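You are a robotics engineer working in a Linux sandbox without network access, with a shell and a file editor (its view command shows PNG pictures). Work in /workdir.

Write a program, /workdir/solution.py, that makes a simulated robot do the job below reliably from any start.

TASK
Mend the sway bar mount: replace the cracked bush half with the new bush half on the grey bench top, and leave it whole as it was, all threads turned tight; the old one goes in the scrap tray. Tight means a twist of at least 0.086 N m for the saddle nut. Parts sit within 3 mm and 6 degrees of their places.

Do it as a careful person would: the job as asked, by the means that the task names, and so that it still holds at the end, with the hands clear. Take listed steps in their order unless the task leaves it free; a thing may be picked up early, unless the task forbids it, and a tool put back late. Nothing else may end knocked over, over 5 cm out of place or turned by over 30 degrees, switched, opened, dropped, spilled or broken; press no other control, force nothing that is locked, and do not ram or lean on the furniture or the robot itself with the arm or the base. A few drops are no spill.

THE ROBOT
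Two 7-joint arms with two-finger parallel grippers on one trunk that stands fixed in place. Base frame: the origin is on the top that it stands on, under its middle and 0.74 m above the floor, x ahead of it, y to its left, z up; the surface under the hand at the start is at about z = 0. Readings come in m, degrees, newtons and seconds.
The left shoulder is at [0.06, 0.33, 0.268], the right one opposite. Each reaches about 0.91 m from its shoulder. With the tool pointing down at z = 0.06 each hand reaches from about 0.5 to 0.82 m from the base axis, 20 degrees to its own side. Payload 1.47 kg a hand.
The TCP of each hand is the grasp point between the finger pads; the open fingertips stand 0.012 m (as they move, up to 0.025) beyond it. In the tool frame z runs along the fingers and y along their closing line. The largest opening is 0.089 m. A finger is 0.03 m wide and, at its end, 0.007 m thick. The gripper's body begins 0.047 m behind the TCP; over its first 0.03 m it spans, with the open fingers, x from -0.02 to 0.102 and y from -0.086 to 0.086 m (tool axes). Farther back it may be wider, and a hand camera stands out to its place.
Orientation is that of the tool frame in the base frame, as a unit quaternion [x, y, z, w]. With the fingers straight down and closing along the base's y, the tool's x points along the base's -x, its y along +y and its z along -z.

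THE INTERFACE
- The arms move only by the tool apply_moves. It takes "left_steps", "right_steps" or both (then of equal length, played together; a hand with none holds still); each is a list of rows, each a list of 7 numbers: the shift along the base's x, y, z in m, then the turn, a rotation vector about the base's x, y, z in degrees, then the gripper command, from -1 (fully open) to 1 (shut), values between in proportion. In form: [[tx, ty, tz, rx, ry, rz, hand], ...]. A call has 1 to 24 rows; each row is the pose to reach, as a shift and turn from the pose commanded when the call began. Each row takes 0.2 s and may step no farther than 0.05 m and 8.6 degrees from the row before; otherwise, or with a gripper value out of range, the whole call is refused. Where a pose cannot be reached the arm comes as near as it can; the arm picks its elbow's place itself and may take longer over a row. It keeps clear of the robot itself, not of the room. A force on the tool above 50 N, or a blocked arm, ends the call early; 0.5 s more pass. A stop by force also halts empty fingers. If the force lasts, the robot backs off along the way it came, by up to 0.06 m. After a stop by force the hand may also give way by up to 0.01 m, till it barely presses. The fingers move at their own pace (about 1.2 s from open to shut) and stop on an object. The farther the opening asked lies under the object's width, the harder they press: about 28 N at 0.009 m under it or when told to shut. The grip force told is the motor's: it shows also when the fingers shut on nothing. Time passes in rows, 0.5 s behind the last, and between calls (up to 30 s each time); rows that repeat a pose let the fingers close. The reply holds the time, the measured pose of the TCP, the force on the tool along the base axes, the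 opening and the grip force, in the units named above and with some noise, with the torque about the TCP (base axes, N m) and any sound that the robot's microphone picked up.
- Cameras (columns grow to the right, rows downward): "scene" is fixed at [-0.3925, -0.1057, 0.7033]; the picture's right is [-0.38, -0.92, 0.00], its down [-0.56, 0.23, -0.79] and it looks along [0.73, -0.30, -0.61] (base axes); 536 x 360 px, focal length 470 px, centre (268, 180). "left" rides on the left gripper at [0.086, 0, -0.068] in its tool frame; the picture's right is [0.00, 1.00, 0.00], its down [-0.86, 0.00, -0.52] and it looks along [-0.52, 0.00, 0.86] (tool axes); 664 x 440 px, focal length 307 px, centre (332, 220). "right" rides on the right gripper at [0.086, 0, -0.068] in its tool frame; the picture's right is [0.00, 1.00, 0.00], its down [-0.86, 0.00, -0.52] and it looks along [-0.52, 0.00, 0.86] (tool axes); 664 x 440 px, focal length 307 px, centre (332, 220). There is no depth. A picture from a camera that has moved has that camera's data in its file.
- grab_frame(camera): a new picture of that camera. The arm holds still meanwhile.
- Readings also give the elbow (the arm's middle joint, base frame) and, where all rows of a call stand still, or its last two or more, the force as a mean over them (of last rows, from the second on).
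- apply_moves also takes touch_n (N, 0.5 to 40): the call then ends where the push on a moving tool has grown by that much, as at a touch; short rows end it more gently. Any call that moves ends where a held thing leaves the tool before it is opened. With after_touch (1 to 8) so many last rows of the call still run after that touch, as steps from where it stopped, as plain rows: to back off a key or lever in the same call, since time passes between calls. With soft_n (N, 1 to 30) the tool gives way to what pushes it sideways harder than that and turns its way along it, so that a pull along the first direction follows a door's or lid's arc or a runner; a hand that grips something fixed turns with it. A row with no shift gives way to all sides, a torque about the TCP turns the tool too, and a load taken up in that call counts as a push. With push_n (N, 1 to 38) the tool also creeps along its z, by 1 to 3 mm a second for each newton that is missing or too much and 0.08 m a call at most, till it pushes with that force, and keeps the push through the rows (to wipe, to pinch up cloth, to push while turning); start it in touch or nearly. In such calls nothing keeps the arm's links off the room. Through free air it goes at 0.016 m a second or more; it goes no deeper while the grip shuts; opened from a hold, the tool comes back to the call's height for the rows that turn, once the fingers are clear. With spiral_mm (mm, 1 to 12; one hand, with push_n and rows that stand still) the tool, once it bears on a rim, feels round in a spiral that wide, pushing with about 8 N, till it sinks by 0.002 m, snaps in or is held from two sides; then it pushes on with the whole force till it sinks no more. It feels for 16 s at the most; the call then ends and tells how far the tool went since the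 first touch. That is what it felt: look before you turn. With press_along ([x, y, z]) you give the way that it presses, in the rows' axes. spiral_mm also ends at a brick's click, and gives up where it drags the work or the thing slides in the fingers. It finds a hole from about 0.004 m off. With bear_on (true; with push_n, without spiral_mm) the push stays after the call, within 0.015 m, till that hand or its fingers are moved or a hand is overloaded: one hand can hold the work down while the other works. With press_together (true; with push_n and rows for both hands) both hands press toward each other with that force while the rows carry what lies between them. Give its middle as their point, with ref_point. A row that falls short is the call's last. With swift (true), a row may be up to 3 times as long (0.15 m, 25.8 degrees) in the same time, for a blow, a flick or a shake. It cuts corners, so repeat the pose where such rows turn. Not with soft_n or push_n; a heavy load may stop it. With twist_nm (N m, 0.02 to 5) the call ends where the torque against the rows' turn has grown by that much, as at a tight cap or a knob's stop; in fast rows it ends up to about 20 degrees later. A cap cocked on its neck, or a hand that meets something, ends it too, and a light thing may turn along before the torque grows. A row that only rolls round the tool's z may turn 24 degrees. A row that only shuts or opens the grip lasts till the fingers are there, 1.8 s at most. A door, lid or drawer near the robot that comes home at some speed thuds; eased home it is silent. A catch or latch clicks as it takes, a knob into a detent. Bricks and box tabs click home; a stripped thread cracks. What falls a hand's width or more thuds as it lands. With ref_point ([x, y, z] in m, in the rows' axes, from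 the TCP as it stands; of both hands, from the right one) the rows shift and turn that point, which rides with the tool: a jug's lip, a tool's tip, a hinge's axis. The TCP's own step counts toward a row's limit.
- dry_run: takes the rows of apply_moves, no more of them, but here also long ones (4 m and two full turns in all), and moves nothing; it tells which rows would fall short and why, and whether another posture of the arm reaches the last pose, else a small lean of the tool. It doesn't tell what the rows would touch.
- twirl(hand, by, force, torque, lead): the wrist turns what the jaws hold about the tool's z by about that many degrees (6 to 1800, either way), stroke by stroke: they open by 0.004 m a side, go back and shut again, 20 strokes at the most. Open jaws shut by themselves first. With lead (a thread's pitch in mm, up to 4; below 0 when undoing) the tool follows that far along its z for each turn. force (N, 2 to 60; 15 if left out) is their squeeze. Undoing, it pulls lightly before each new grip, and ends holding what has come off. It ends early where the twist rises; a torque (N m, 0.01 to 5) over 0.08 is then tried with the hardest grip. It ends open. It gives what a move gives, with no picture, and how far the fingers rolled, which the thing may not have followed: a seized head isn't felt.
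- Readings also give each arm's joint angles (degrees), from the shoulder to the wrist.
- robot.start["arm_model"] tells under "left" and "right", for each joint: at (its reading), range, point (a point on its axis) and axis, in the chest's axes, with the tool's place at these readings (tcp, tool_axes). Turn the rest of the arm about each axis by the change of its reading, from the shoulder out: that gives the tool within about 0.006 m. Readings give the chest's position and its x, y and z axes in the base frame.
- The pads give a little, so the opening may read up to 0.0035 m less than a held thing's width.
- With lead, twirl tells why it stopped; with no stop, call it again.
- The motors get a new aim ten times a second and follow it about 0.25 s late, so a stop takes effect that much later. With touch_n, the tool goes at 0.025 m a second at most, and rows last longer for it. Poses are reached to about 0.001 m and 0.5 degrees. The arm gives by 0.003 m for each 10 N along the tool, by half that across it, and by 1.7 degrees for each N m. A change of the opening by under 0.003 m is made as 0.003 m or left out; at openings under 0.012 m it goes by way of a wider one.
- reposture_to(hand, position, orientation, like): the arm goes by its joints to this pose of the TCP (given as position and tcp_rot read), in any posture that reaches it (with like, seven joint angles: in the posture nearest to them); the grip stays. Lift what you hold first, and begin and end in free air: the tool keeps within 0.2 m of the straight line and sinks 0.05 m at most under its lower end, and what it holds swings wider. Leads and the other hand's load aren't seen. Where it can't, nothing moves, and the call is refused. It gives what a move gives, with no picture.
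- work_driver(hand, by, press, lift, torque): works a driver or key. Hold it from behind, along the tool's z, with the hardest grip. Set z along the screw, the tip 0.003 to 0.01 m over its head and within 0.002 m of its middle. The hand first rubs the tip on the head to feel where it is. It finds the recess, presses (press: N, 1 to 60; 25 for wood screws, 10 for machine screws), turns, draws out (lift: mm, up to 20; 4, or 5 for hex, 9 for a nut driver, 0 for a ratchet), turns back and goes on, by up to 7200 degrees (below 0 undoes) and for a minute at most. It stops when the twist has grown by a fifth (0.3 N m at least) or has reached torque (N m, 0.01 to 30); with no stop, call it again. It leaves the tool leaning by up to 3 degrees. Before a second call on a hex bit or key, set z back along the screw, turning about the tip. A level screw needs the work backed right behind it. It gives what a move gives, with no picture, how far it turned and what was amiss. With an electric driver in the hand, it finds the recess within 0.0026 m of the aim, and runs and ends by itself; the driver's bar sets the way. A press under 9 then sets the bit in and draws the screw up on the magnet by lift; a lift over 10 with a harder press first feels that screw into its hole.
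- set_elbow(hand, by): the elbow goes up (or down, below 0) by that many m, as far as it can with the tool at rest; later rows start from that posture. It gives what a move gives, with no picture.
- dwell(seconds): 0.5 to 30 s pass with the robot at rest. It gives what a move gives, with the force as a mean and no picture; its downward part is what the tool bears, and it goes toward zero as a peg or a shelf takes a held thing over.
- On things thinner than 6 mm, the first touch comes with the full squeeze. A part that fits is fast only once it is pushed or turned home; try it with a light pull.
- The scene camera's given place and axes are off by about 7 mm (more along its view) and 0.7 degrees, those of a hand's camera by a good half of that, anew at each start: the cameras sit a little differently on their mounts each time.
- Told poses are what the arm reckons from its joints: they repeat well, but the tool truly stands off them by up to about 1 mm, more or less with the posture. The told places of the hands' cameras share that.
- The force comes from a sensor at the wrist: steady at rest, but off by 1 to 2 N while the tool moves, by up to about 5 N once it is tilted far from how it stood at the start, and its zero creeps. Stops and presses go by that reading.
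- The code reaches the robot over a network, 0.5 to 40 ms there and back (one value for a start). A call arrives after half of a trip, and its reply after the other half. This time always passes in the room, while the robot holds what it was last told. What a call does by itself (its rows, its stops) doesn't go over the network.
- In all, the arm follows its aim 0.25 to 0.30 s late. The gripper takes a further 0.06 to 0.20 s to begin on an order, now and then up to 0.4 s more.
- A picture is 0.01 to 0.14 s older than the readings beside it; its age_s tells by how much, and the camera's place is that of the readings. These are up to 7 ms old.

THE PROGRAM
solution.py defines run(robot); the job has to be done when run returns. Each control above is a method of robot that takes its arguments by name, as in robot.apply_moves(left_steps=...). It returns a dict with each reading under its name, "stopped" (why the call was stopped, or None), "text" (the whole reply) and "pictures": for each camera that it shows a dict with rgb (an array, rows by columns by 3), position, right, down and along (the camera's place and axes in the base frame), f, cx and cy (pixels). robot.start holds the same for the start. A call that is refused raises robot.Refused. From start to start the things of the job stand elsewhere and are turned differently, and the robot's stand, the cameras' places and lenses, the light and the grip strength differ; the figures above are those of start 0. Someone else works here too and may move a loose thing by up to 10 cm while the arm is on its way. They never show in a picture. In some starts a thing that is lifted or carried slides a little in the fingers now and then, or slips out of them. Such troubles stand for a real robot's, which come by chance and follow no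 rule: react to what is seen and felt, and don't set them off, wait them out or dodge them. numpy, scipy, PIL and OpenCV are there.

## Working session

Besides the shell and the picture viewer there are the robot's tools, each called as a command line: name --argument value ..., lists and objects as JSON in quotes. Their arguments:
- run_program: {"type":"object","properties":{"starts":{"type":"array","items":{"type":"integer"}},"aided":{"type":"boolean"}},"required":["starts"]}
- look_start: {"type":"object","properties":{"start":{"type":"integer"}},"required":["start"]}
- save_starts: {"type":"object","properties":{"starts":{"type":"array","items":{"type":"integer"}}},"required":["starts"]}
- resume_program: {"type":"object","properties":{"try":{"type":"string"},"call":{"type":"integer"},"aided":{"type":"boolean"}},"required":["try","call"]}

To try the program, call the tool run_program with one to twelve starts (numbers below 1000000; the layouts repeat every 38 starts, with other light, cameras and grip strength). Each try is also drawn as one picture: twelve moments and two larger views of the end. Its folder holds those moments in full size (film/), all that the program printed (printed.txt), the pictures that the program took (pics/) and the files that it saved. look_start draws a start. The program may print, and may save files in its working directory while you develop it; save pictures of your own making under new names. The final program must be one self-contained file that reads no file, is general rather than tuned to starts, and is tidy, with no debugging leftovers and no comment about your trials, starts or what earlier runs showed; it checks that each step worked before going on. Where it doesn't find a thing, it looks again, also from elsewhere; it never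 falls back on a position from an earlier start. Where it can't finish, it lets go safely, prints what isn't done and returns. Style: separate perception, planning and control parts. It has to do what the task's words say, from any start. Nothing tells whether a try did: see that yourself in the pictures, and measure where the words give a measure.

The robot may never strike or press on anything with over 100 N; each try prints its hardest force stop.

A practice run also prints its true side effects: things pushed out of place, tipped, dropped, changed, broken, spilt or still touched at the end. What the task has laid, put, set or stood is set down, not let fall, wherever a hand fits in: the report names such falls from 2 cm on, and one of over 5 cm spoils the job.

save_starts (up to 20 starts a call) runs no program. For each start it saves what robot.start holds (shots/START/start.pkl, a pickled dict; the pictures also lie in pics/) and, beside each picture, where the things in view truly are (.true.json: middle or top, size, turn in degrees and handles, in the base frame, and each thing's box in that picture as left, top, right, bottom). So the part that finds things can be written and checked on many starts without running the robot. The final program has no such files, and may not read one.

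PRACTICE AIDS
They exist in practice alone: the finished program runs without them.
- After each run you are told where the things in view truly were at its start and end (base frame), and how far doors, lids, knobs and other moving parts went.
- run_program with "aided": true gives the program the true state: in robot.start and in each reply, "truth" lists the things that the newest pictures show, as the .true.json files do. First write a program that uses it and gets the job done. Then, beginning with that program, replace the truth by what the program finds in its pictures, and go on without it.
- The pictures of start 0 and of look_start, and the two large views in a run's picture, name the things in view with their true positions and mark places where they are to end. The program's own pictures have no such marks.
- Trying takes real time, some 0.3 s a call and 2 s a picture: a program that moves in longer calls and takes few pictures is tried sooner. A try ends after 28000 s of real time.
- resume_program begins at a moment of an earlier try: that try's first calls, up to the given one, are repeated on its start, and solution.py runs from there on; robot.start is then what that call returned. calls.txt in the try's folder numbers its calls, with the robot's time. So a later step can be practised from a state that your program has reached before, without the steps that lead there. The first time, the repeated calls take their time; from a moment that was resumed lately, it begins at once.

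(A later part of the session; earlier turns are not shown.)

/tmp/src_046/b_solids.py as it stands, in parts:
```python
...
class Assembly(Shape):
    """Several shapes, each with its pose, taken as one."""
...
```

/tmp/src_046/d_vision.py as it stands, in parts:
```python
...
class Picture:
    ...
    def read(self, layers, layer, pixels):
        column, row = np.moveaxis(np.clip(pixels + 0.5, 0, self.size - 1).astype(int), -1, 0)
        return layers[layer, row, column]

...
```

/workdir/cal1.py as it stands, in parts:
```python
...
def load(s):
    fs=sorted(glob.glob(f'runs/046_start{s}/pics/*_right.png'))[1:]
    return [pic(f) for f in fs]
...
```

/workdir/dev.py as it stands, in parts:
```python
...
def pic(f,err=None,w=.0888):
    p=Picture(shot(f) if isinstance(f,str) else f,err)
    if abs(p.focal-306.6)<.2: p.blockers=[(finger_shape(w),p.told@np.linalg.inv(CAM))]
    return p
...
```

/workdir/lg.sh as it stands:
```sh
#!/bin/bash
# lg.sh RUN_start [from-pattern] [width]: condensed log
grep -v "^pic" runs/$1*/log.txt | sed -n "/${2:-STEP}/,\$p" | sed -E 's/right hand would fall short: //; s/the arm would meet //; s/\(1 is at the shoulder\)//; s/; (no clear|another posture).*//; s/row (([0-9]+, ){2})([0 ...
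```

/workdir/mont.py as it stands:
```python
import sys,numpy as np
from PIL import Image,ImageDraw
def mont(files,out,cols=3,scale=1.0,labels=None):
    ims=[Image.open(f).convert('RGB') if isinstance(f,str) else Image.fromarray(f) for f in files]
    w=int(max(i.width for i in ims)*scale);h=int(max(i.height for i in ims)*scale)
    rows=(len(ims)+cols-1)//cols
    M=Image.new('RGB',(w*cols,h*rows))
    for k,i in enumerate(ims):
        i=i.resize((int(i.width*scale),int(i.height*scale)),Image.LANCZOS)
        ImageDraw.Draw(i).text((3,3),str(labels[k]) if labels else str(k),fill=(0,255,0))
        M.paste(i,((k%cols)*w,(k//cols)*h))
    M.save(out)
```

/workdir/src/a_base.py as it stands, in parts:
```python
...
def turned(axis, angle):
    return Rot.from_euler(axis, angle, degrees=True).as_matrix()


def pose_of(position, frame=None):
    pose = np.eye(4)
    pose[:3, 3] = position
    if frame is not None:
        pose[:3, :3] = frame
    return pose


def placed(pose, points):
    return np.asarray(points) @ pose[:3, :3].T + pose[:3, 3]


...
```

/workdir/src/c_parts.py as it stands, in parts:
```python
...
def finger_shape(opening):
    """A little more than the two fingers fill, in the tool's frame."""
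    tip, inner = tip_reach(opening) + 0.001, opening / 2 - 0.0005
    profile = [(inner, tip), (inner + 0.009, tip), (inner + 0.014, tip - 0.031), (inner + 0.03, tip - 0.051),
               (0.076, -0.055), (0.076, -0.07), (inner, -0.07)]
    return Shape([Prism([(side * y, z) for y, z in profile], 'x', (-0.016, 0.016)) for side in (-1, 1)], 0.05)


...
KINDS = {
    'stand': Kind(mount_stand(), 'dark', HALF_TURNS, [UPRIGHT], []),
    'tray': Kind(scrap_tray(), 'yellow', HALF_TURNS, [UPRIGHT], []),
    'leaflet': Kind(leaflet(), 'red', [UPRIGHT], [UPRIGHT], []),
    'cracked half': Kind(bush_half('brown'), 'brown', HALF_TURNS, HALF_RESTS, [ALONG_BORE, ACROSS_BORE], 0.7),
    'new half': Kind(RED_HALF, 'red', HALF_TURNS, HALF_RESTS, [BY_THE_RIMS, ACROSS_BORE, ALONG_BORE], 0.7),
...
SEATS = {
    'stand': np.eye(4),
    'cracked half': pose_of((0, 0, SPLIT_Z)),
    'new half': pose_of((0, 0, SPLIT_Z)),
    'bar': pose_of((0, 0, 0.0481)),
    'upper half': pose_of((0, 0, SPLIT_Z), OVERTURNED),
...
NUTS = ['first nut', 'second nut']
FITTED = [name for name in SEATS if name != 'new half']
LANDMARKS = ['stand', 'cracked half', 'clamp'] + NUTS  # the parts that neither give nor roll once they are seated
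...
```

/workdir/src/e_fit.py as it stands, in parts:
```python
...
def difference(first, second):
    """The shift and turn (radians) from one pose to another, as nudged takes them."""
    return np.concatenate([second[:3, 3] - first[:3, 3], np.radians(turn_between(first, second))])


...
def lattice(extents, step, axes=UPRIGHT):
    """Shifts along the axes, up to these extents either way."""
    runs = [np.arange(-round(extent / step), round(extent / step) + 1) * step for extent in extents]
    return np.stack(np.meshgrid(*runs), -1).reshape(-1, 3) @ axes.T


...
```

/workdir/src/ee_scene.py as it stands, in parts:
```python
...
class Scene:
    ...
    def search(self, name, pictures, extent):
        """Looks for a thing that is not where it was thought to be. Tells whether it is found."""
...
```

```bash
cd /workdir
./lg.sh 047_start7 STEP 190 | awk '/^no:/{n++; if(n<=2)print; next} {if(n>2)print "   (" n " no)"; n=0; print}' | head -190
```

```text
STEP find the things 0.0 0
fingers [ 0.3598 -0.1889  0.3801] y25.2 t154.9 e0.91 c1.00 n204 s0.94 [ 0.2142 -0.0366  0.3802] y62.3 t154.6 e0.91 c0.99 n204 s0.94 [ 0.371  -0.4424  0.3803] y-19.9 t154.9 e0.90 c1.00 n204 s
mount [ 2.146e-01 -2.498e-01 -2.000e-04] y134.9 t0.1 e0.65 c0.86 n3293 s0.72
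view [ 0.2116 -0.2495 -0.0031] y-45.5 t0.8 e0.73 c0.91 n1144 s0.79
view [ 0.2118 -0.2525 -0.0023] y-45.6 t0.7 e0.76 c0.88 n1188 s0.80
view [ 0.2134 -0.2533  0.0007] y-45.1 t0.2 e0.74 c0.87 n977 s0.78
view [ 0.2127 -0.2538 -0.0007] y-45.3 t0.2 e0.73 c0.91 n1142 s0.79
view [ 0.2117 -0.2538 -0.002 ] y-45.5 t0.7 e0.76 c0.88 n1188 s0.80
view [ 0.2132 -0.254   0.0007] y-45.0 t0.2 e0.74 c0.87 n976 s0.78
leaflet [ 0.3234 -0.0015  0.0032] y-48.3 t0.2 e0.80 c0.83 n597 s0.81
tray [ 0.4666 -0.3552 -0.    ] y109.7 t0.0 e0.73 c0.92 n425 s0.79
new half [ 0.3321 -0.4854  0.0287] y100.9 t0.0 e0.77 c0.93 n157 s0.82
STEP make room 17.3 1
STEP measure the mount 17.3 2
posture elbow right elbow right [75.8, -29.6, -72.5, 94.4, 152.0, -94.8, -86.7]
view [ 0.2082 -0.2582  0.0009] y-45.1 t0.5 e0.79 c0.81 n936 s0.80
view [ 0.2082 -0.2559  0.0003] y-45.4 t0.2 e0.77 c0.94 n1056 s0.83
view [ 0.2078 -0.2553 -0.0004] y-45.5 t0.7 e0.82 c0.92 n865 s0.86
view [ 0.208  -0.2565 -0.0005] y-45.4 t0.8 e0.75 c0.97 n1052 s0.82
view [ 0.2076 -0.2555  0.    ] y-45.2 t0.6 e0.78 c0.94 n1020 s0.83
view [ 0.2102 -0.2579  0.0008] y-45.4 t0.4 e0.79 c0.81 n936 s0.80
view [ 0.2082 -0.256   0.0005] y-45.4 t0.2 e0.77 c0.94 n1056 s0.83
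view [ 2.082e-01 -2.563e-01 -1.000e-04] y-45.4 t0.5 e0.82 c0.92 n865 s0.86
view [ 0.2086 -0.2566 -0.0004] y-45.3 t0.6 e0.75 c0.97 n1052 s0.82
view [ 0.2078 -0.2557  0.    ] y-45.2 t0.5 e0.77 c0.93 n1022 s0.83
mount at [0.2085, -0.2564, 0.0] -45.357 [0.7, 0.6, 0.2, -5.0, 5.6, 5.6]
STEP take the first nut off 46.5 3
stand [ 0.2092 -0.2573  0.    ] y-45.1 t0.1 e0.81 c0.98 n280 s0.87 [0.7, -0.9, 0.0, -0.9, 1.7, 4.2]
first nut [ 0.1626 -0.2102  0.0533] y-44.4 t0.1 e0.76 c0.76 n126 s0.76
grip first nut 0.0171 27.5 [0.29, -0.25, 0.04] -63.8309 [-0.191, 0.3919, -0.2001]
pull -0.07 -9.8
pull 0.16 -0.24
held first nut [ 0.2067 -0.1523  0.0124] y54.0 t3.1 e0.60 c0.60 n73 s0.60 0.0171 [-0.8, 0.0, -0.0, -0.0, 1.7, 1.6]
down touch [-0.7, 0.2, -1.0] [-0.3, 0.1, 0.7]
first nut [ 0.2092 -0.1504 -0.    ] y55.9 t0.0 e0.68 c0.68 n126 s0.68
STEP take the second nut off 143.7 4
stand [ 2.087e-01 -2.553e-01  1.000e-04] y-45.4 t0.1 e0.77 c0.98 n467 s0.84 [-0.4, 2.0, 0.1, 0.2, -0.3, -4.1]
second nut [ 0.2552 -0.3021  0.0536] y-44.0 t0.1 e0.74 c0.74 n126 s0.74
grip second nut 0.0171 27.6 [-0.39, 0.01, 0.08] -22.0607 [-0.0173, 0.408, 0.0645]
pull 0.05 -9.82
pull -0.02 -0.21
held second nut [ 0.3305 -0.3619  0.0099] y-0.1 t0.3 e0.79 c0.79 n71 s0.79 0.0171 [-0.7, -0.2, 0.0, -0.8, 3.1, -0.7]
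down touch [0.5, -0.1, -0.7] [0.0, 0.3, 0.3]
second nut [ 0.3318 -0.3637 -0.    ] y-0.7 t0.0 e0.71 c0.71 n126 s0.71
STEP take the clamp off 240.1 5
stand [ 0.2107 -0.2564  0.    ] y-45.3 t0.0 e0.59 c0.97 n288 s0.72 [1.9, -1.1, -0.1, 0.4, -1.1, 0.4]
clamp [ 0.2104 -0.2555  0.049 ] y-45.1 t0.0 e0.85 c1.00 n260 s0.90
grip clamp 0.0692 27.8 [-0.0, 0.1, 0.8] 78.5878 [-0.1236, 0.0387, 0.0794]
held clamp [ 0.4203 -0.5551  0.0101] y-160.0 t0.3 e0.85 c0.99 n275 s0.89 0.0692 [-0.1, -0.1, -0.1, 1.9, 5.5, -2.3]
down touch [-0.3445, 0.0576, -0.3813] [0.0, 0.1, -2.7]
clamp [ 4.194e-01 -5.557e-01 -3.000e-04] y-160.2 t0.1 e0.85 c0.99 n309 s0.90
STEP take the upper half off 266.7 6
stand [ 0.2104 -0.2567 -0.    ] y-45.2 t0.0 e0.68 c0.98 n327 s0.78 [-0.2, -0.3, -0.0, 0.4, -0.3, 2.1]
upper half [ 0.2103 -0.2562  0.0486] y134.6 t180.0 e0.73 c1.00 n146 s0.82
grip upper half 0.0581 27.0 [-0.06, 0.05, 0.13] 78.4734 [-0.0719, 0.1817, 0.0638]
held upper half [ 0.2705 -0.4204  0.01  ] y40.4 t179.5 e0.82 c1.00 n140 s0.88 0.0581 [-0.6, -0.2, 0.0, 0.4, -6.7, -0.7]
down touch [-0.0642, 0.1967, -0.018] [-0.2, 0.5, 0.5]
upper half [ 2.704e-01 -4.212e-01 -1.000e-04] y40.0 t180.0 e0.86 c0.94 n177 s0.89
STEP take the bar off 291.6 7
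no: [0.2854, -0.2243, 0.0568] 75 row 17 (row 17: the robot's body; short by 0.029 m and 7.0 degrees
stand [ 2.109e-01 -2.574e-01  1.000e-04] y-45.4 t0.0 e0.72 c0.88 n378 s0.77 [0.5, -0.7, 0.1, 0.5, 0.5, -4.2]
bar [ 0.2114 -0.2578  0.0482] y-45.5 t3.6 e0.76 c1.00 n228 s0.84
grip bar 0.0612 28.0 [-0.5, 0.0, 1.8] -16.765 [-0.7, 0.3, 0.9]
!! blocked stopped in row 13 (right hand): the arm was blocked (arm near the robot's body); the commanded pose is now the measured one []
MISHAP a move ended as blocked
!! blocked stopped in row 2 (right hand): the arm was blocked (arm near the robot's body); the commanded pose is now the measured one []
MISHAP a move ended as blocked
!! blocked stopped in row 1 (right hand): the arm was blocked (arm near the robot's body); the commanded pose is now the measured one []
MISHAP a move ended as blocked
!! blocked stopped in row 2 (right hand): the arm was blocked (arm near the robot's body); the commanded pose is now the measured one []
MISHAP a move ended as blocked
held bar [ 0.3015 -0.2131  0.033 ] y40.4 t0.6 e0.81 c1.00 n191 s0.87 0.0612 [-0.3, -0.3, 0.1, -1.3, 1.3, -5.8]
down touch [-0.0, 0.1, -1.2] [0.3, -0.7, -4.0]
bar [ 0.3009 -0.213   0.0227] y39.7 t3.1 e0.53 c1.00 n228 s0.69
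found bar [ 0.3006 -0.2125  0.023 ] y39.8 t0.0 e0.52 c0.96 n508 s0.66
found bar [ 0.2991 -0.211   0.0211] y39.7 t60.7 e0.64 c0.98 n724 s0.75
STEP lay the cracked half in the tray 330.8 8
stand [ 2.108e-01 -2.576e-01  1.000e-04] y-45.4 t0.0 e0.66 c0.85 n264 s0.72 [-0.2, -0.2, 0.0, -0.6, -0.2, 1.3]
cracked half [ 0.2091 -0.256   0.0488] y-45.4 t0.0 e0.74 c0.94 n144 s0.81
grip cracked half 0.0441 28.2 [0.0, 0.07, -0.08] -11.7538 [-0.0747, -0.0423, -0.3516]
held cracked half [ 0.467  -0.3545  0.0686] y-60.1 t0.4 e0.83 c0.96 n143 s0.87 0.0441 [-0.6, -0.2, -0.1, -2.4, 0.3, 3.3]
tray [ 0.4613 -0.3542 -0.    ] y109.7 t0.0 e0.58 c0.93 n108 s0.69
down touch [0.2, -0.2, -0.8] [-0.1, -0.5, 0.5]
cracked half [ 0.4669 -0.3561  0.0325] y-60.2 t0.0 e0.77 c0.82 n175 s0.79
STEP fit the new half 374.5 9
new half [ 0.3264 -0.483   0.0285] y100.0 t0.0 e0.75 c0.99 n186 s0.83
new half [ 0.3267 -0.483   0.0283] y100.1 t0.0 e0.76 c0.99 n185 s0.84
grip new half 0.041 24.7 [-0.2, 0.1, 1.6] -79.9921 [0.4, 0.1, 1.2]
held new half [ 0.2097 -0.2579  0.1019] y-45.3 t1.0 e0.79 c0.92 n123 s0.83 0.041 [-0.9, -0.3, 0.0, -0.8, 11.8, 0.4]
slide 0.3938
stand [ 2.107e-01 -2.569e-01  1.000e-04] y-45.3 t0.0 e0.61 c0.98 n385 s0.73 [-0.1, 0.7, 0.0, 0.1, -0.4, 1.9]
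down done [0.0225, 0.168, 0.3069] [-0.1, 0.0, -1.0]
held new half [ 0.2108 -0.2563  0.0605] y-45.2 t0.7 e0.77 c0.93 n123 s0.82 0.041 [0.1, -0.0, -0.0, -0.7, 6.9, 1.1]
slide -0.045
stand [ 2.094e-01 -2.565e-01 -1.000e-04] y-45.2 t0.1 e0.57 c0.98 n311 s0.71 [-1.3, 0.4, -0.2, -0.9, 1.2, 0.5]
in line [0.8, 1.1, 11.9] [0.7, 0.2, 0.1]
down done [-0.0, 0.7, 0.0] [0.0, 0.0, -1.1]
held new half [ 0.2095 -0.2559  0.0599] y-45.2 t0.7 e0.80 c0.93 n123 s0.85 0.041 [-0.1, -0.0, 0.0, -2.0, 6.8, -0.4]
slide 0.0525
stand [ 2.095e-01 -2.568e-01 -2.000e-04] y-45.2 t0.1 e0.62 c0.98 n312 s0.74 [0.047, -0.2443, -0.1466, -0.1731, 0.0047, -0.1581]
in line [-0.6, 0.5, 11.4] [0.7, 0.4, 0.1]
stand [ 2.094e-01 -2.570e-01 -1.000e-04] y-45.2 t0.1 e0.73 c0.89 n645 s0.78 [-0.1, -0.2, 0.1, 0.2, 0.9, 0.3]
measured new half [ 0.2088 -0.2569  0.0484] y-45.0 t1.1 e0.78 c0.97 n329 s0.85 [-0.3113, -0.2592, -0.2205] [0.8, -0.9, 0.2]
STEP fit the bar 410.7 10
bar [ 0.3023 -0.213   0.0211] y39.7 t1.2 e0.74 c1.00 n240 s0.83
grip bar 0.0608 27.4 [-1.2, -1.7, 5.7] 74.9944 [0.1, 1.1, 1.9]
!! blocked stopped in row 3 (right hand): the arm was blocked (arm near the robot's body); the commanded pose is now the measured one []
MISHAP the bar is stuck
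bar [ 0.3016 -0.2108  0.0211] y40.0 t0.9 e0.77 c1.00 n230 s0.85
grip bar 0.0612 27.9 [-1.0, -1.2, 2.7] 74.7715 [-0.3, -0.1, 1.5]
held bar [ 0.2092 -0.2558  0.095 ] y-45.2 t0.2 e0.82 c0.98 n190 s0.87 0.0612 [0.2, -0.2, -0.1, 0.6, -3.6, 3.0]
stand [ 2.107e-01 -2.578e-01  1.000e-04] y-45.6 t0.0 e0.70 c0.82 n313 s0.74 [1.3, -0.8, 0.2, 1.3, -1.3, -6.0]
down touch [0.4, -0.5, 1.4] [1.6, -1.8, -3.9]
stand [ 2.096e-01 -2.568e-01 -1.000e-04] y-45.4 t0.1 e0.68 c0.86 n586 s0.74 [-1.1, 1.0, -0.2, -0.4, 0.5, 3.0]
measured bar [ 0.2074 -0.2564  0.0466] y-45.3 t5.0 e0.79 c0.96 n470 s0.84 [-1.8, -1.3, -1.4] [-0.5, 5.0, 0.1]
stand [ 0.2098 -0.2572  0.    ] y-45.4 t0.1 e0.68 c0.80 n220 s0.72 [0.3, -0.4, 0.1, -1.1, -0.7, 0.6]
bar [ 0.2072 -0.2561  0.0467] y-45.3 t5.8 e0.86 c0.95 n173 s0.89
grip bar 0.0608 27.8 [-0.6, -0.3, 2.4] -11.7271 [-0.6, 1.2, 1.5]
stand [ 0.2096 -0.2572 -0.    ] y-45.4 t0.1 e0.66 c0.87 n574 s0.73 [-0.2, -0.0, -0.1, 0.3, 0.4, -0.8]
measured bar [ 0.2083 -0.2563  0.0468] y-45.4 t5.3 e0.80 c0.96 n469 s0.86 [-1.6, -0.4, -1.3] [-0.5, 5.3, 0.1]
STEP fit the upper half 469.3 11
upper half [ 2.693e-01 -4.195e-01 -3.000e-04] y39.9 t180.0 e0.82 c0.95 n177 s0.87
grip upper half 0.041 23.6 [-0.5, 0.2, 2.6] 33.1299 [-0.0, 1.1, 1.8]
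held upper half [ 0.2099 -0.2552  0.0839] y134.6 t179.9 e0.75 c0.74 n124 s0.75 0.041 [1.2, -0.1, -0.0, -1.0, 1.8, -2.9]
stand [ 2.096e-01 -2.568e-01  1.000e-04] y-45.5 t0.0 e0.67 c0.97 n309 s0.77 [-0.0, 0.4, 0.1, 0.9, -0.5, -1.2]
down touch [-0.1, 0.5, 11.6] [-0.1, 0.1, -1.0]
stand [ 0.2095 -0.2567 -0.    ] y-45.4 t0.1 e0.71 c0.90 n519 s0.77 [-0.1, 0.1, -0.1, -1.1, 0.7, 1.8]
measured upper half [ 0.209  -0.2564  0.0465] y134.5 t179.3 e0.75 c0.95 n307 s0.81 [-0.4, -0.2, -2.1] [-0.2, 0.6, -0.2]
STEP fit the clamp 495.6 12
clamp [ 0.4191 -0.5552 -0.0006] y-160.3 t0.1 e0.83 c0.99 n309 s0.88
grip clamp 0.0692 27.3 [-0.08, 0.08, -0.03] 21.832 [-0.4056, 0.4839, 0.2497]
held clamp [ 0.209  -0.2559  0.086 ] y-45.4 t0.3 e0.84 c0.98 n277 s0.89 0.0692 [0.1, -0.2, 0.3, -3.8, 3.8, -0.1]
stand [ 2.094e-01 -2.566e-01  1.000e-04] y-45.5 t0.0 e0.63 c0.98 n273 s0.74 [-0.0, 0.1, 0.1, 0.6, -1.2, -1.3]
down touch [-0.3, 0.6, 0.6] [-0.3, -0.1, -3.0]
stand [ 0.2092 -0.2566 -0.    ] y-45.5 t0.1 e0.68 c0.93 n413 s0.76 [-0.2, 0.0, -0.1, -0.9, 0.8, -0.9]
measured clamp [ 0.2085 -0.2558  0.0485] y-45.6 t0.2 e0.86 c0.99 n458 s0.90 [-1.0, 0.0, -0.5] [0.0025, 0.2149, -0.0679]
STEP tighten the first nut 525.6 13
first nut [ 0.2072 -0.15   -0.    ] y52.0 t0.0 e0.72 c0.72 n126 s0.72
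grip first nut 0.0171 28.2 [-0.08, 0.02, -0.22] -28.6992 [0.1207, -0.09, -0.3337]
held first nut [ 0.1626 -0.2083  0.0828] y-165.2 t0.0 e0.61 c0.61 n72 s0.61 0.0171 [1.2, -0.2, 0.0, -0.9, 0.9, -0.2]
stand [ 0.2111 -0.2575  0.    ] y-45.3 t0.1 e0.72 c0.99 n330 s0.81 [1.9, -0.9, 0.0, 0.9, 1.1, 3.7]
down touch [-0.0, -0.1, 7.9] [-0.3, 0.0, 0.0]
pull 3.3 -6.11
stroke 7.5 0.03 [-3.3, -0.9, 1.1]
stroke 7.0 0.03 [-3.5, -0.3, 1.2]
stroke 6.5 0.02 [-6.4, -0.4, 1.1]
stroke 6.0 0.03 [-3.1, -0.8, 0.9]
stroke 5.5 0.02 [-3.5, -0.2, 1.0]
stroke 5.0 0.03 [-7.4, 1.9, 0.5]
stroke 4.5 0.02 [-3.3, -0.7, 1.0]
stroke 4.0 0.01 [-3.4, 0.1, 0.2]
stroke 3.5 0.01 [-3.0, -0.3, 0.9]
stroke 3.0 0.0 [-3.4, -0.3, 1.2]
stroke 2.5 0.03 [-3.1, -0.7, 1.0]
stroke done 2.0 0.02 0.03 [-3.4, -0.2, 0.6]
stroke done 1.5 0.01 0.03 [-3.2, 0.6, -0.1]
stroke twist 1.0 0.01 -0.16 [0.0, 0.1, -0.1]
twists [0.0, 0.0, 0.17, 0.18, 0.2]
stand [ 0.2124 -0.2587 -0.    ] y-45.7 t0.1 e0.65 c0.98 n447 s0.76 [1.2, -1.2, -0.0, -0.5, -1.3, -7.3]
first nut [ 0.166  -0.2107  0.0554] y-76.2 t0.1 e0.68 c0.68 n127 s0.68
STEP tighten the second nut 632.7 14
second nut [ 0.3309 -0.3638 -0.    ] y0.6 t0.0 e0.77 c0.77 n127 s0.77
grip second nut 0.0171 28.4 [0.02, 0.31, -0.45] -22.2907 [0.3253, 0.0915, 0.2686]
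held second nut [ 0.2574 -0.3051  0.0796] y75.0 t0.3 e0.71 c0.71 n74 s0.71 0.0171 [-0.8, -0.1, 0.0, -0.6, 3.2, -0.4]
stand [ 0.2117 -0.2584  0.    ] y-45.3 t0.0 e0.53 c0.95 n337 s0.67 [-0.6, 0.3, 0.0, 0.4, -0.5, 7.9]
down touch [-0.2, -0.0, 8.2] [0.0, 0.5, 0.1]
pull 2.9 -0.52
held second nut [ 0.3023 -0.3946  0.0104] y19.8 t0.3 e0.71 c0.71 n72 s0.71 0.0171 [0.1, -0.1, -0.0, 0.2, 1.6, -2.8]
down touch [0.2361, -0.0706, -0.0383] [-0.1, 0.3, 0.1]
second nut [ 0.3028 -0.3958 -0.    ] y20.5 t0.0 e0.77 c0.77 n127 s0.77
MISHAP the second nut did not take the thread
second nut [ 0.3027 -0.3961 -0.    ] y19.4 t0.0 e0.78 c0.78 n127 s0.78
grip second nut 0.0167 28.5 [0.1, 0.26, -0.4] 4.6472 [-0.0095, 0.1552, 0.0824]
held second nut [ 0.2573 -0.3049  0.079 ] y75.1 t0.5 e0.70 c0.70 n70 s0.70 0.0167 [-1.1, -0.1, 0.0, -0.8, 3.3, 0.6]
stand [ 0.2116 -0.2581  0.    ] y-45.2 t0.0 e0.52 c0.96 n335 s0.66 [-0.2, 0.2, -0.0, 0.2, -0.0, 1.1]
down touch [-0.2, 0.0, 8.2] [0.0, -0.1, 0.3]
pull 3.2 -0.5
held second nut [ 0.3328 -0.38    0.0099] y19.9 t0.1 e0.68 c0.68 n70 s0.68 0.0167 [0.0, -0.0, -0.0, 0.0, 2.1, -1.2]
down touch [-0.2558, 0.0745, -0.339] [0.2, 0.5, 0.0]
second nut [ 0.3318 -0.3809 -0.    ] y23.3 t0.0 e0.75 c0.75 n126 s0.75
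MISHAP the second nut did not take the thread
second nut [ 0.332  -0.3809 -0.    ] y22.0 t0.0 e0.76 c0.76 n127 s0.76
grip second nut 0.0167 27.8 [0.19, 0.09, -0.26] 2.6113 [0.7, -0.2, 0.1]
held second nut [ 0.2579 -0.3048  0.0789] y75.1 t0.3 e0.71 c0.71 n69 s0.71 0.0167 [-0.2, -0.0, 0.0, -0.4, 2.3, 0.5]
stand [ 0.2115 -0.2581  0.    ] y-45.2 t0.0 e0.52 c0.97 n334 s0.67 [-0.0111, 0.026, -0.0012, -0.1786, 0.0347, 0.3648]
down touch [0.4, -0.1, 8.2] [0.4, 0.1, 0.1]
pull 3.1 -0.54
held second nut [ 0.3334 -0.3794  0.0103] y20.2 t0.3 e0.68 c0.68 n71 s0.68 0.0167 [-0.1, -0.1, 0.0, 0.4, 1.8, -3.8]
down touch [-0.0612, -0.013, -0.039] [0.2, -0.2, 0.3]
second nut [ 0.3327 -0.3807 -0.    ] y21.0 t0.0 e0.73 c0.73 n127 s0.73
```

```bash
cd /workdir && ./lg.sh 047_start8 "STEP tighten the first" 190 | head -70
```

```text
STEP tighten the first nut 470.6 13
first nut [ 0.2421 -0.1464 -0.    ] y61.1 t0.0 e0.71 c0.71 n125 s0.71
grip first nut 0.0168 27.8 [0.4, -0.6, 0.6] 45.8969 [-0.1657, 0.4794, -0.4302]
held first nut [ 0.1652 -0.2083  0.0869] y135.1 t0.4 e0.72 c0.72 n71 s0.72 0.0168 [-1.0, 0.1, 0.0, -0.4, 1.0, 1.8]
stand [ 0.212  -0.2545 -0.    ] y-45.0 t0.1 e0.79 c1.00 n369 s0.86 [0.3, -0.0, -0.1, -0.1, -0.1, -2.8]
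down touch [-0.1, 0.3, 7.9] [0.6, -0.6, 0.6]
pull 3.6 -6.32
stroke 7.5 -0.02 [0.3, -0.8, 0.0]
stroke 7.0 -0.02 [0.0, -0.7, 0.4]
stroke 6.5 -0.01 [0.9, -1.2, 0.2]
stroke 6.0 -0.01 [0.4, -1.2, 0.2]
stroke 5.5 -0.02 [0.4, -0.6, 0.3]
stroke 5.0 -0.01 [0.3, -1.4, 0.3]
stroke 4.5 -0.01 [0.5, -1.0, 0.2]
stroke 4.0 -0.02 [0.1, -1.1, 0.4]
stroke 3.5 -0.01 [0.3, -1.3, 0.3]
stroke 3.0 -0.02 [0.9, -1.0, 0.3]
stroke 2.5 -0.02 [0.9, -1.7, 0.5]
stroke done 2.0 0.01 -0.02 [0.7, -1.8, 0.2]
stroke done 1.5 0.0 0.0 [0.6, -1.9, 0.3]
stroke twist 1.0 0.0 -0.15 [0.2, -0.5, 0.7]
twists [0.0, 0.0, 0.04, 0.2, 0.2]
stand [ 0.2124 -0.2548 -0.    ] y-45.0 t0.1 e0.78 c0.98 n419 s0.85 [0.4, -0.3, 0.0, 1.8, 1.0, 0.6]
first nut [ 0.1656 -0.2078  0.0557] y-76.8 t0.0 e0.66 c0.66 n127 s0.66
MISHAP the first nut is not tight on its seat
stand [ 0.2125 -0.2545 -0.    ] y-45.0 t0.1 e0.73 c0.98 n428 s0.82 [0.2, 0.3, -0.0, -0.7, 1.2, -0.2]
first nut [ 0.1656 -0.2075  0.0536] y-16.0 t0.1 e0.79 c0.79 n127 s0.79
grip first nut 0.0168 27.2 [-0.5, -0.4, 0.8] 84.786 [-0.1512, -0.1845, 0.1761]
stroke twist 0 0.02 -0.19 [-0.3, -0.2, 0.4]
twists [0.0, 0.0, 0.18, 0.18]
stand [ 0.2126 -0.2544  0.    ] y-45.0 t0.1 e0.73 c0.99 n459 s0.81 [0.021, 0.1087, 0.0715, -0.2215, 0.2646, 0.4098]
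first nut [ 0.1656 -0.2073  0.0538] y-80.9 t0.2 e0.81 c0.81 n125 s0.81
STEP tighten the second nut 595.5 14
second nut [ 0.3187 -0.2417 -0.    ] y25.1 t0.0 e0.72 c0.72 n127 s0.72
grip second nut 0.0172 27.7 [0.4, -0.8, 0.5] 36.2339 [0.1219, -0.3039, -0.1233]
held second nut [ 0.2596 -0.3013  0.0807] y15.4 t0.1 e0.79 c0.79 n73 s0.79 0.0172 [-0.0, -0.0, 0.0, 0.0, -0.3, -4.7]
stand [ 2.119e-01 -2.549e-01 -1.000e-04] y-44.9 t0.1 e0.76 c0.99 n363 s0.84 [-0.7, -0.5, -0.1, 0.3, -1.1, 0.5]
down touch [-0.1, -0.1, 9.2] [1.3, -0.1, 0.3]
pull -3.3 -10.06
stroke 7.5 -0.02 [0.4, -1.3, 0.2]
stroke 7.0 -0.01 [-1.4, -1.3, -0.2]
stroke 6.5 -0.01 [0.2, -0.9, 0.1]
stroke 6.0 -0.01 [-0.1, -0.6, -0.4]
stroke 5.5 0.02 [-2.8, -1.1, 0.8]
stroke 5.0 -0.01 [0.0, -0.8, -0.3]
stroke 4.5 0.01 [-2.9, -1.5, 0.7]
stroke 4.0 -0.02 [0.7, -0.6, 0.2]
stroke 3.5 0.0 [0.4, -0.9, -0.1]
stroke 3.0 0.01 [0.1, 0.0, -0.1]
stroke 2.5 0.0 [0.0, -0.3, -0.2]
stroke done 2.0 0.01 -0.01 [0.8, -0.4, -0.2]
stroke done 1.5 0.01 -0.01 [0.4, -1.1, 0.1]
stroke done 1.0 0.02 -0.02 [1.1, -0.8, -0.1]
stroke twist 0.5 -0.01 -0.09 [0.1, -0.7, 0.4]
twists [0.0, 0.0, 0.12, 0.14, 0.09, 0.2, 0.16, 0.27, 0.16, 0.26, 0.26]
stand [ 2.119e-01 -2.547e-01  1.000e-04] y-44.9 t0.1 e0.80 c0.99 n382 s0.86 [0.054, 0.2374, 0.2077, -0.0738, 0.1675, 0.5679]
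second nut [ 0.2585 -0.3014  0.054 ] y-17.3 t0.1 e0.80 c0.80 n125 s0.80
STEP check the mount 714.8 15
tray [ 4.068e-01 -3.510e-01 -3.000e-04] y135.9 t0.1 e0.84 c0.79 n138 s0.82
cracked half [ 0.4065 -0.3508  0.0326] y-59.9 t0.0 e0.86 c1.00 n155 s0.91
stand [ 0.2119 -0.255   0.0004] y-44.8 t0.1 e0.77 c0.97 n1277 s0.83 [0.0, -0.3, 0.3, -1.3, -1.0, 1.3]
measured bar [ 0.2111 -0.2544  0.0469] y-45.0 t7.2 e0.88 c0.97 n347 s0.91 [-0.9, -0.3, -1.6] [0.1, 7.3, -0.2]
stand [ 2.121e-01 -2.546e-01  1.000e-04] y-44.8 t0.1 e0.80 c0.98 n433 s0.86 [0.2, 0.4, -0.3, 0.6, 0.7, -0.5]
bar [ 0.2112 -0.254   0.0467] y-44.9 t7.2 e0.89 c1.00 n146 s0.93
grip bar 0.0608 27.4 [0.0, -0.8, 2.6] -11.6206 [-0.0, 0.1, 1.5]
stand [ 2.121e-01 -2.549e-01  1.000e-04] y-44.9 t0.1 e0.78 c0.97 n1164 s0.85 [0.0, -0.3, -0.0, 0.3, 0.6, -0.2]
measured bar [ 0.2118 -0.2545  0.047 ] y-44.9 t4.1 e0.86 c0.99 n353 s0.90 [-0.6, -0.1, -1.2] [-0.1, 4.1, -0.0]
stand [ 0.2122 -0.2544  0.0003] y-44.9 t0.1 e0.81 c0.98 n436 s0.87 [0.0392, 0.4973, 0.1483, 0.2803, -0.4913, 0.0657]
bar [ 0.2117 -0.254   0.0472] y-44.9 t4.2 e0.90 c1.00 n146 s0.93
grip bar 0.0608 27.3 [0.0, -1.1, 2.4] -11.4265 [-0.3, 0.1, 1.2]
```

```bash
cd /workdir && ./lg.sh 047_start7 "STEP tighten the second" 190 | sed -n '30,140p'; ls runs/047_start7/pics | wc -l; grep -c "^pic" runs/047_start7/log.txt
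```

```text
second nut [ 0.3327 -0.3807 -0.    ] y21.0 t0.0 e0.73 c0.73 n127 s0.73
MISHAP the second nut did not take the thread
second nut [ 0.3329 -0.3803 -0.    ] y20.4 t0.0 e0.75 c0.75 n127 s0.75
grip second nut 0.0171 27.8 [0.24, 0.21, -0.26] 0.8624 [0.3052, -0.3267, -0.5209]
held second nut [ 0.2576 -0.3049  0.0793] y74.9 t0.2 e0.72 c0.72 n75 s0.72 0.0171 [-0.2, -0.1, 0.0, -0.5, 2.8, -0.0]
stand [ 0.2115 -0.2581  0.    ] y-45.2 t0.0 e0.49 c0.96 n333 s0.65 [-0.094, 0.0333, 0.0136, 0.1752, -0.1568, -0.3746]
down touch [0.4, 0.2, 8.6] [0.4, 0.4, 0.1]
pull 2.9 -0.47
held second nut [ 0.3329 -0.3805  0.0098] y19.9 t0.2 e0.65 c0.65 n74 s0.65 0.0171 [0.0, -0.0, 0.0, -0.3, 2.5, 0.0]
down touch [-0.2343, -0.0398, 0.1511] [0.2, 0.3, 0.1]
second nut [ 0.3324 -0.3809 -0.    ] y21.0 t0.0 e0.75 c0.75 n127 s0.75
MISHAP the second nut did not take the thread
second nut [ 0.3324 -0.3808 -0.    ] y20.1 t0.0 e0.74 c0.74 n127 s0.74
grip second nut 0.0167 27.9 [0.35, 0.19, -0.22] 0.6604 [0.2, 0.4, -0.9]
held second nut [ 0.2572 -0.3046  0.08  ] y74.8 t0.2 e0.71 c0.71 n68 s0.71 0.0167 [-0.2, -0.1, 0.0, -0.4, 2.3, 0.2]
stand [ 0.2112 -0.2582  0.    ] y-45.2 t0.0 e0.55 c0.95 n338 s0.68 [-0.2074, -0.1393, -0.011, -0.3492, 0.1797, 0.3292]
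down touch [0.3, 0.1, 8.7] [0.6, 0.4, 0.3]
pull 3.1 -0.45
held second nut [ 0.3167 -0.379   0.0097] y20.2 t0.1 e0.64 c0.64 n70 s0.64 0.0167 [-0.2, -0.0, 0.0, -0.4, 1.7, -1.5]
down touch [0.0374, 0.1443, 0.2449] [0.4, 0.0, 0.2]
second nut [ 0.3168 -0.3798 -0.    ] y22.4 t0.0 e0.76 c0.76 n126 s0.76
MISHAP the second nut did not take the thread
second nut [ 0.3172 -0.3795 -0.    ] y21.0 t0.0 e0.78 c0.78 n127 s0.78
grip second nut 0.0171 27.8 [0.39, 0.13, -0.36] 1.962 [-0.4047, -0.256, 0.0801]
held second nut [ 0.2571 -0.3044  0.0797] y74.8 t0.3 e0.72 c0.72 n75 s0.72 0.0171 [-0.3, -0.1, 0.0, -0.5, 3.4, 0.2]
stand [ 0.2113 -0.258   0.    ] y-45.2 t0.0 e0.53 c0.95 n336 s0.67 [0.0401, 0.2173, -0.0053, 0.2852, 0.0499, -0.3812]
down touch [-0.2, -0.5, 8.5] [0.4, 0.3, -0.1]
pull 4.2 -5.15
stroke 7.5 0.04 [-9.1, 6.4, 1.9]
stroke 7.0 0.04 [-8.8, 5.8, 2.0]
stroke 6.5 0.05 [-9.4, 6.6, 2.1]
stroke 6.0 0.05 [-9.2, 6.1, 2.4]
stroke 5.5 0.04 [-9.2, 6.7, -0.2]
stroke 5.0 0.04 [-8.7, 6.5, 2.2]
stroke 4.5 0.04 [-9.0, 3.9, 2.7]
stroke 4.0 0.04 [-8.5, 5.2, 1.8]
stroke 3.5 0.05 [-9.4, 5.8, 2.6]
stroke 3.0 0.03 [-9.1, 3.6, 2.8]
stroke 2.5 0.02 [-9.4, 6.0, 2.6]
stroke done 2.0 0.0 0.05 [-10.0, 5.6, 2.0]
stroke done 1.5 -0.01 0.06 [-9.6, 5.7, 2.6]
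stroke done 1.0 -0.01 0.04 [-10.4, 5.6, -0.3]
stroke twist 0.5 0.01 0.1 [0.9, 0.4, -0.2]
twists [0.0, 0.0, 0.16, 0.15, 0.14, 0.19, 0.24]
stand [ 0.2113 -0.2579  0.    ] y-45.4 t0.1 e0.55 c0.94 n339 s0.68 [0.0, 0.1, -0.0, -0.8, 0.0, -3.7]
second nut [ 0.2581 -0.3036  0.0571] y-55.5 t0.1 e0.66 c0.66 n125 s0.66
MISHAP the second nut is not tight on its seat
stand [ 0.2111 -0.2568 -0.    ] y-45.5 t0.1 e0.65 c0.97 n595 s0.76 [-0.2, 1.0, -0.0, -0.7, -0.1, -0.9]
second nut [ 0.2565 -0.3026  0.0533] y-56.2 t0.1 e0.79 c0.79 n127 s0.79
grip second nut 0.0167 27.2 [0.26, 0.18, -0.15] 85.8642 [-0.7, -0.1, 0.0]
stroke twist 0 -0.11 -0.12 [-0.2, 1.0, 0.2]
twists [0.0, 0.0, 0.31, 0.38]
stand [ 2.104e-01 -2.562e-01 -1.000e-04] y-45.4 t0.1 e0.68 c0.97 n607 s0.78 [-0.7, 0.6, -0.1, 0.9, 1.1, 0.5]
second nut [ 0.2564 -0.3022  0.0535] y-57.0 t0.1 e0.78 c0.78 n126 s0.78
STEP check the mount 930.9 15
tray [ 4.609e-01 -3.551e-01 -1.000e-04] y109.5 t0.0 e0.69 c0.63 n136 s0.67
cracked half [ 0.4662 -0.3564  0.0325] y-59.9 t0.0 e0.80 c0.99 n155 s0.86
stand [ 2.097e-01 -2.569e-01 -1.000e-04] y-45.6 t0.1 e0.66 c0.96 n1309 s0.76 [-0.7, -0.7, 0.0, 0.0, 1.1, -3.4]
measured bar [ 0.2088 -0.2569  0.0461] y-45.1 t7.4 e0.81 c0.99 n355 s0.87 [-0.6, -0.8, -1.9] [-0.3, 7.3, 0.6]
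stand [ 2.103e-01 -2.576e-01  1.000e-04] y-45.4 t0.1 e0.71 c0.99 n444 s0.80 [0.6, -0.7, 0.1, -1.3, -1.5, 4.6]
bar [ 0.209  -0.2568  0.0463] y-45.4 t8.3 e0.90 c1.00 n144 s0.93
grip bar 0.0608 27.7 [-0.5, 0.0, 2.8] -11.3089 [-0.2, 0.2, 1.5]
stand [ 0.2109 -0.2577 -0.0003] y-45.6 t0.1 e0.70 c0.97 n1189 s0.79 [0.6, -0.1, -0.3, 0.1, 0.0, -4.7]
measured bar [ 0.2091 -0.2569  0.0466] y-45.3 t4.2 e0.79 c0.99 n357 s0.86 [-1.8, -0.8, -1.2] [-0.7, 4.1, 0.4]
stand [ 2.106e-01 -2.577e-01  2.000e-04] y-45.5 t0.1 e0.71 c0.98 n453 s0.80 [-0.3, 0.0, 0.4, -0.1, -0.6, 1.9]
bar [ 0.2088 -0.2568  0.047 ] y-45.1 t4.5 e0.89 c1.00 n149 s0.93
grip bar 0.0608 27.6 [-0.0, -0.1, 2.5] -11.1997 [-0.0, -0.4, 1.0]
stand [ 0.2108 -0.2577 -0.0004] y-45.7 t0.1 e0.67 c0.97 n1184 s0.77 [0.2, -0.0, -0.6, 1.1, -0.1, -2.4]
measured bar [ 0.2089 -0.2563  0.0465] y-45.2 t4.4 e0.74 c0.99 n358 s0.83 [-2.2, -0.4, -1.2] [-0.8, 4.4, 0.5]
stand [ 2.105e-01 -2.577e-01  2.000e-04] y-45.5 t0.1 e0.70 c0.99 n454 s0.79 [-0.3, -0.0, 0.6, -1.0, 0.4, 3.2]
bar [ 0.2092 -0.2566  0.047 ] y-45.0 t4.6 e0.87 c1.00 n149 s0.91
grip bar 0.0608 27.7 [-0.4, -0.0, 2.4] -11.1631 [0.1, -0.4, 1.1]
stand [ 0.211  -0.2577 -0.0003] y-45.6 t0.1 e0.71 c0.97 n1183 s0.80 [0.5, -0.0, -0.4, -0.2, 0.1, -3.0]
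measured bar [ 0.2096 -0.2564  0.0463] y-45.2 t3.9 e0.84 c1.00 n360 s0.89 [-1.8, -0.1, -1.5] [-0.6, 3.9, 0.5]
stand [ 2.106e-01 -2.578e-01 -2.000e-04] y-45.5 t0.1 e0.66 c0.95 n806 s0.76 [-0.4, -0.1, 0.1, 1.0, -0.1, 2.5]
clamp [ 0.2105 -0.2568  0.0481] y-45.8 t0.2 e0.81 c0.98 n387 s0.87
stand [ 0.2105 -0.2578 -0.0003] y-45.5 t0.1 e0.71 c0.97 n1184 s0.80 [-0.0546, -0.0411, -0.1009, -0.4804, -0.1738, 0.5767]
bar [ 0.2096 -0.2563  0.0462] y-45.3 t3.8 e0.81 c0.99 n357 s0.87
stand [ 2.105e-01 -2.578e-01 -2.000e-04] y-45.5 t0.1 e0.74 c0.97 n941 s0.81 [-0.0185, 0.0106, 0.0483, 0.2655, 0.5504, -0.0776]
first nut [ 0.1634 -0.2099  0.0536] y-75.9 t0.1 e0.67 c0.67 n243 s0.67
stand [ 2.105e-01 -2.577e-01 -2.000e-04] y-45.5 t0.1 e0.73 c0.97 n954 s0.81 [-0.0621, 0.0634, 0.008, 0.1131, -0.1193, 0.1433]
second nut [ 0.2565 -0.3039  0.0529] y-58.8 t0.1 e0.71 c0.71 n232 s0.71
194
94
```

```bash
cd /workdir && cat dropset.py | head -40; cat > re1.py <<'E'
exec(open('/workdir/dev.py').read()); np.set_printoptions(suppress=True,linewidth=200,precision=1)
run=sys.argv[1]
def pictures_of(run):
    """(step, index, file, the log lines after it)"""
    fs=sorted(glob.glob(f'/workdir/runs/{run}/pics/*_right.png'))[1:]; out=[]; step=0
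    for l in open(f'/workdir/runs/{run}/log.txt'):
        if l.startswith('STEP'): step=int(l.split()[-1])
        elif l.startswith('pic'): out.append([step,fs[len(out)],[]])
        elif out: out[-1][2].append(l.strip())
    return out
st=pickle.load(open(f'runs/{run}/state14.pkl','rb')); base=pickle.load(open(f'runs/{run}/state3.pkl','rb'))['poses']['stand']
tool_of=lambda p:p.told@st['mounts'][0]
for step,f,lines in pictures_of(run):
    sl=[l for l in lines if l.startswith('stand')]
    if not sl or step<3: continue
    names={3:FITTED,4:[n for n in FITTED if n!='first nut'],5:FITTED[:5],6:FITTED[:4],7:FITTED[:3],8:FITTED[:2],9:['stand'],10:['stand'],11:['stand'],12:['stand'],13:['stand','clamp'],14:['stand','clamp','first nut'],15:['stand','clamp']+NUTS}[step]
    occ={9:['new half'],10:['new half','bar'],11:['new half','bar','upper half']}.get(step,['new half','bar','upper half'] if step>11 else [])
    held=[l for l in lines if l.startswith('held')]
    w=float(held[0].split(' s0')[1].split()[1]) if held else .0888
    p=pic(f,st['err']); p.blockers=[(finger_shape(w),tool_of(p))]
    A=Assembly([(KINDS[n].shape,SEATS[n]) for n in names]); others=[(KINDS[n].shape,base@SEATS[n]) for n in occ]
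    seen=search(A,[base],[p],others,lattice((.003,.003,.002),.001),.001,np.array([.003,.003,.002,.008,.008,.008]),tries=1)
    xy=np.array(sl[0].split('[')[1].split(']')[0].split(),float); yw=float(sl[0].split(' y')[1].split()[0]); used=pose_of(xy,turned('z',yw))
    loc=lambda P,x:1000*(placed(np.linalg.inv(base)@P,(x,0,.06))-(x,0,.06))
    print(step,f[-13:-10],'held' if held else '    ','eye',100*placed(np.linalg.inv(base),p.eye),'e%.2f'%seen.edges,'free',loc(seen.pose,0),1000*difference(base,seen.pose)[3:],'| used',loc(used,0),sl[0].split(' e')[1][:4])
E
python3 re1.py 047_start7
```

```text
exec(open('/workdir/dev.py').read())
def note(*items):
    if VERB: print('   ',*[show(i) if isinstance(i,Sighting) else i for i in items])
VERB=False
def load_drop(f):
    d=pickle.load(open(f,'rb'))
    sc=Scene([np.zeros(3),np.array([.06,-.33,0]),np.array([.06,.33,0])]); sc.poses=dict(d['poses'])
    pics=[]
    for s,tool in d['pics']:
        p=Picture(s,d['err']); p.tool=tool; p.blockers=[(finger_shape(.0888),tool)]; pics.append(p)
    return d,sc,pics
3 040      eye [ 0.7 -4.3 18.7] e0.81 free [ 1.5 -0.4  0.3] [-3.9  7.3 -1. ] | used [ 1.2 -0.1  0. ] 0.81
4 084      eye [14.1 -4.2 18.7] e0.77 free [-0.7  1.   0.1] [-1.1  5.4  1.8] | used [-0.6  0.9  0.1] 0.77
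5 126      eye [-0.1  8.6 18.2] e0.72 free [ 1.2  1.6 -0.4] [-0.2  2.2  3.7] | used [1.6 1.6 0. ] 0.59
6 146      eye [ 0.2  8.7 18. ] e0.73 free [ 1.4  1.  -0.5] [-7.4  2.1  4.8] | used [1.6 1.1 0. ] 0.68
7 165      eye [ 2.2  0.1 21. ] e0.75 free [3.3 1.1 0.7] [ 4.4 10.3 -2.3] | used [2.4 1.  0.1] 0.72
8 206      eye [ 8.8  0.  14.2] e0.71 free [-0.   0.8 -0.2] [5.8 4.  1.4] | used [2.5 0.8 0.1] 0.66
9 237 held eye [ 0.3  8.5 18.5] e0.60 free [0.2 1.3 0.4] [3.7 0.9 0.8] | used [1.9 1.2 0.1] 0.61
9 241 held eye [ 0.2  8.8 14.3] e0.59 free [ 0.7  0.9 -0.1] [-6.9  6.9  1.9] | used [ 0.7  0.6 -0.1] 0.57
9 244 held eye [ 0.1  8.8 14.1] e0.64 free [ 0.9  0.7 -0.3] [-7.1  5.7  2.1] | used [ 1.   0.4 -0.2] 0.62
9 252      eye [ 8.5  0.3 18.9] e0.80 free [0.1 0.3 1.5] [-4.   4.2  0.8] | used [ 1.1  0.2 -0.1] 0.73
10 279 held eye [ 1.7  0.1 23.3] e0.75 free [4.3 0.7 3.4] [-2.1  2.  -4.7] | used [2.6 0.6 0.1] 0.70
10 290      eye [ 3.4  8.  18.8] e0.73 free [-0.6  0.6 -0.3] [-1.9  0.5  3.4] | used [ 1.1  0.5 -0.1] 0.68
10 293      eye [ 8.3  0.  17.2] e0.71 free [-0.7  0.6  1.3] [-3.9  5.  -0.3] | used [1.5 0.4 0. ] 0.68
10 306      eye [ 2.3  8.2 18.9] e0.70 free [-0.3  0.3 -0.2] [-3.4 -0.8  3.5] | used [1.4 0.2 0. ] 0.66
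11 317 held eye [ 0.1  8.5 18.2] e0.69 free [ 0.7  0.5 -0.2] [1.9 0.1 0.4] | used [1.1 0.5 0.1] 0.67
11 328      eye [ 8.6  0.3 18.8] e0.74 free [-0.6  0.6  0.3] [-6.8  3.8  0.6] | used [0.9 0.5 0. ] 0.71
12 340 held eye [ 0.   8.5 18.4] e0.63 free [ 0.2  0.2 -0.5] [1.1 0.4 1.6] | used [0.8 0.5 0.1] 0.63
12 350      eye [ 8.6  0.2 18.9] e0.59 free [1.6 0.2 1.6] [-4.4 -0.1  0.9] | used [0.7 0.3 0. ] 0.68
13 361 held eye [-13.9   4.4  18. ] e0.72 free [ 3.2  1.4 -0.2] [-1.2  8.1  0.5] | used [2.6 1.1 0. ] 0.72
13 392      eye [-1.9  7.3 19.4] e0.69 free [ 3.7  1.4 -0.1] [-8.   2.  -4.2] | used [4.4 1.1 0. ] 0.65
14 404 held eye [14.4  4.3 17.8] e0.73 free [1.2 1.3 1.1] [-1.8  6.8  3.8] | used [3.7 0.9 0. ] 0.53
14 430 held eye [14.3  4.4 17.7] e0.71 free [0.1 1.4 1.3] [-2.4  4.3  4.2] | used [3.4 1.  0. ] 0.52
14 455 held eye [14.3  4.4 17.7] e0.73 free [ 0.1  0.9 -0.8] [2.5 2.8 3.3] | used [3.3 0.9 0. ] 0.52
14 481 held eye [14.4  4.4 17.6] e0.73 free [0.4 1.3 0.8] [3.  9.9 2.7] | used [3.3 0.9 0. ] 0.49
14 506 held eye [14.3  4.3 17.6] e0.73 free [-0.1  0.7 -0.7] [-0.1  2.   3.8] | used [3.2 0.6 0. ] 0.55
14 531 held eye [14.2  4.4 17.8] e0.73 free [-0.2  0.9 -0.5] [2.1 4.2 2.8] | used [3.1 0.9 0. ] 0.53
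14 565      eye [15.   2.8 19. ] e0.61 free [-1.7  1.2 -0.7] [-7.6 -1.3 -2.6] | used [3.1 0.9 0. ] 0.55
14 570      eye [ 8.4  8.6 18.6] e0.64 free [1.1 1.9 0.1] [-3.5  7.8 -2.4] | used [2.1 1.6 0. ] 0.65
14 580      eye [ 8.8  8.4 19.4] e0.67 free [0.8 2.  0.2] [-3.3  9.1 -2.2] | used [ 1.2  1.5 -0.1] 0.68
15 591      eye [ 3.8 -7.5 18.9] e0.68 free [0.6 0.  0.5] [ 1.3  8.6 -1.9] | used [ 1.2  0.5 -0.1] 0.66
15 594      eye [ 8.6  0.2 17.5] e0.69 free [ 0.8  0.8 -0.1] [-2.9  7.  -0.6] | used [2.1 0.4 0.1] 0.71
15 606      eye [ 2.5  8.2 18.8] e0.68 free [ 1.9  1.2 -0.6] [-11.5  -2.8  -1.6] | used [ 2.6  0.8 -0.3] 0.70
15 609      eye [ 8.5  0.2 17.7] e0.68 free [ 0.9  0.8 -0.3] [-3.5  6.  -0.8] | used [2.4 0.6 0.2] 0.71
15 621      eye [ 2.4  8.2 18.9] e0.67 free [ 1.9  1.3 -0.4] [-10.4  -1.3  -2.4] | used [ 2.6  0.7 -0.4] 0.67
15 624      eye [ 8.5  0.3 17.7] e0.69 free [ 0.8  0.7 -0.2] [-4.   6.5  0.5] | used [2.3 0.5 0.2] 0.70
15 636      eye [ 2.4  8.3 18.9] e0.68 free [ 1.8  1.2 -0.5] [-10.6  -2.6  -1.7] | used [ 2.7  0.9 -0.3] 0.71
15 643      eye [ 8.7 -0.1 18.9] e0.70 free [ 1.   0.7 -0.5] [-2.3  7.9  0. ] | used [ 2.5  0.5 -0.2] 0.66
```

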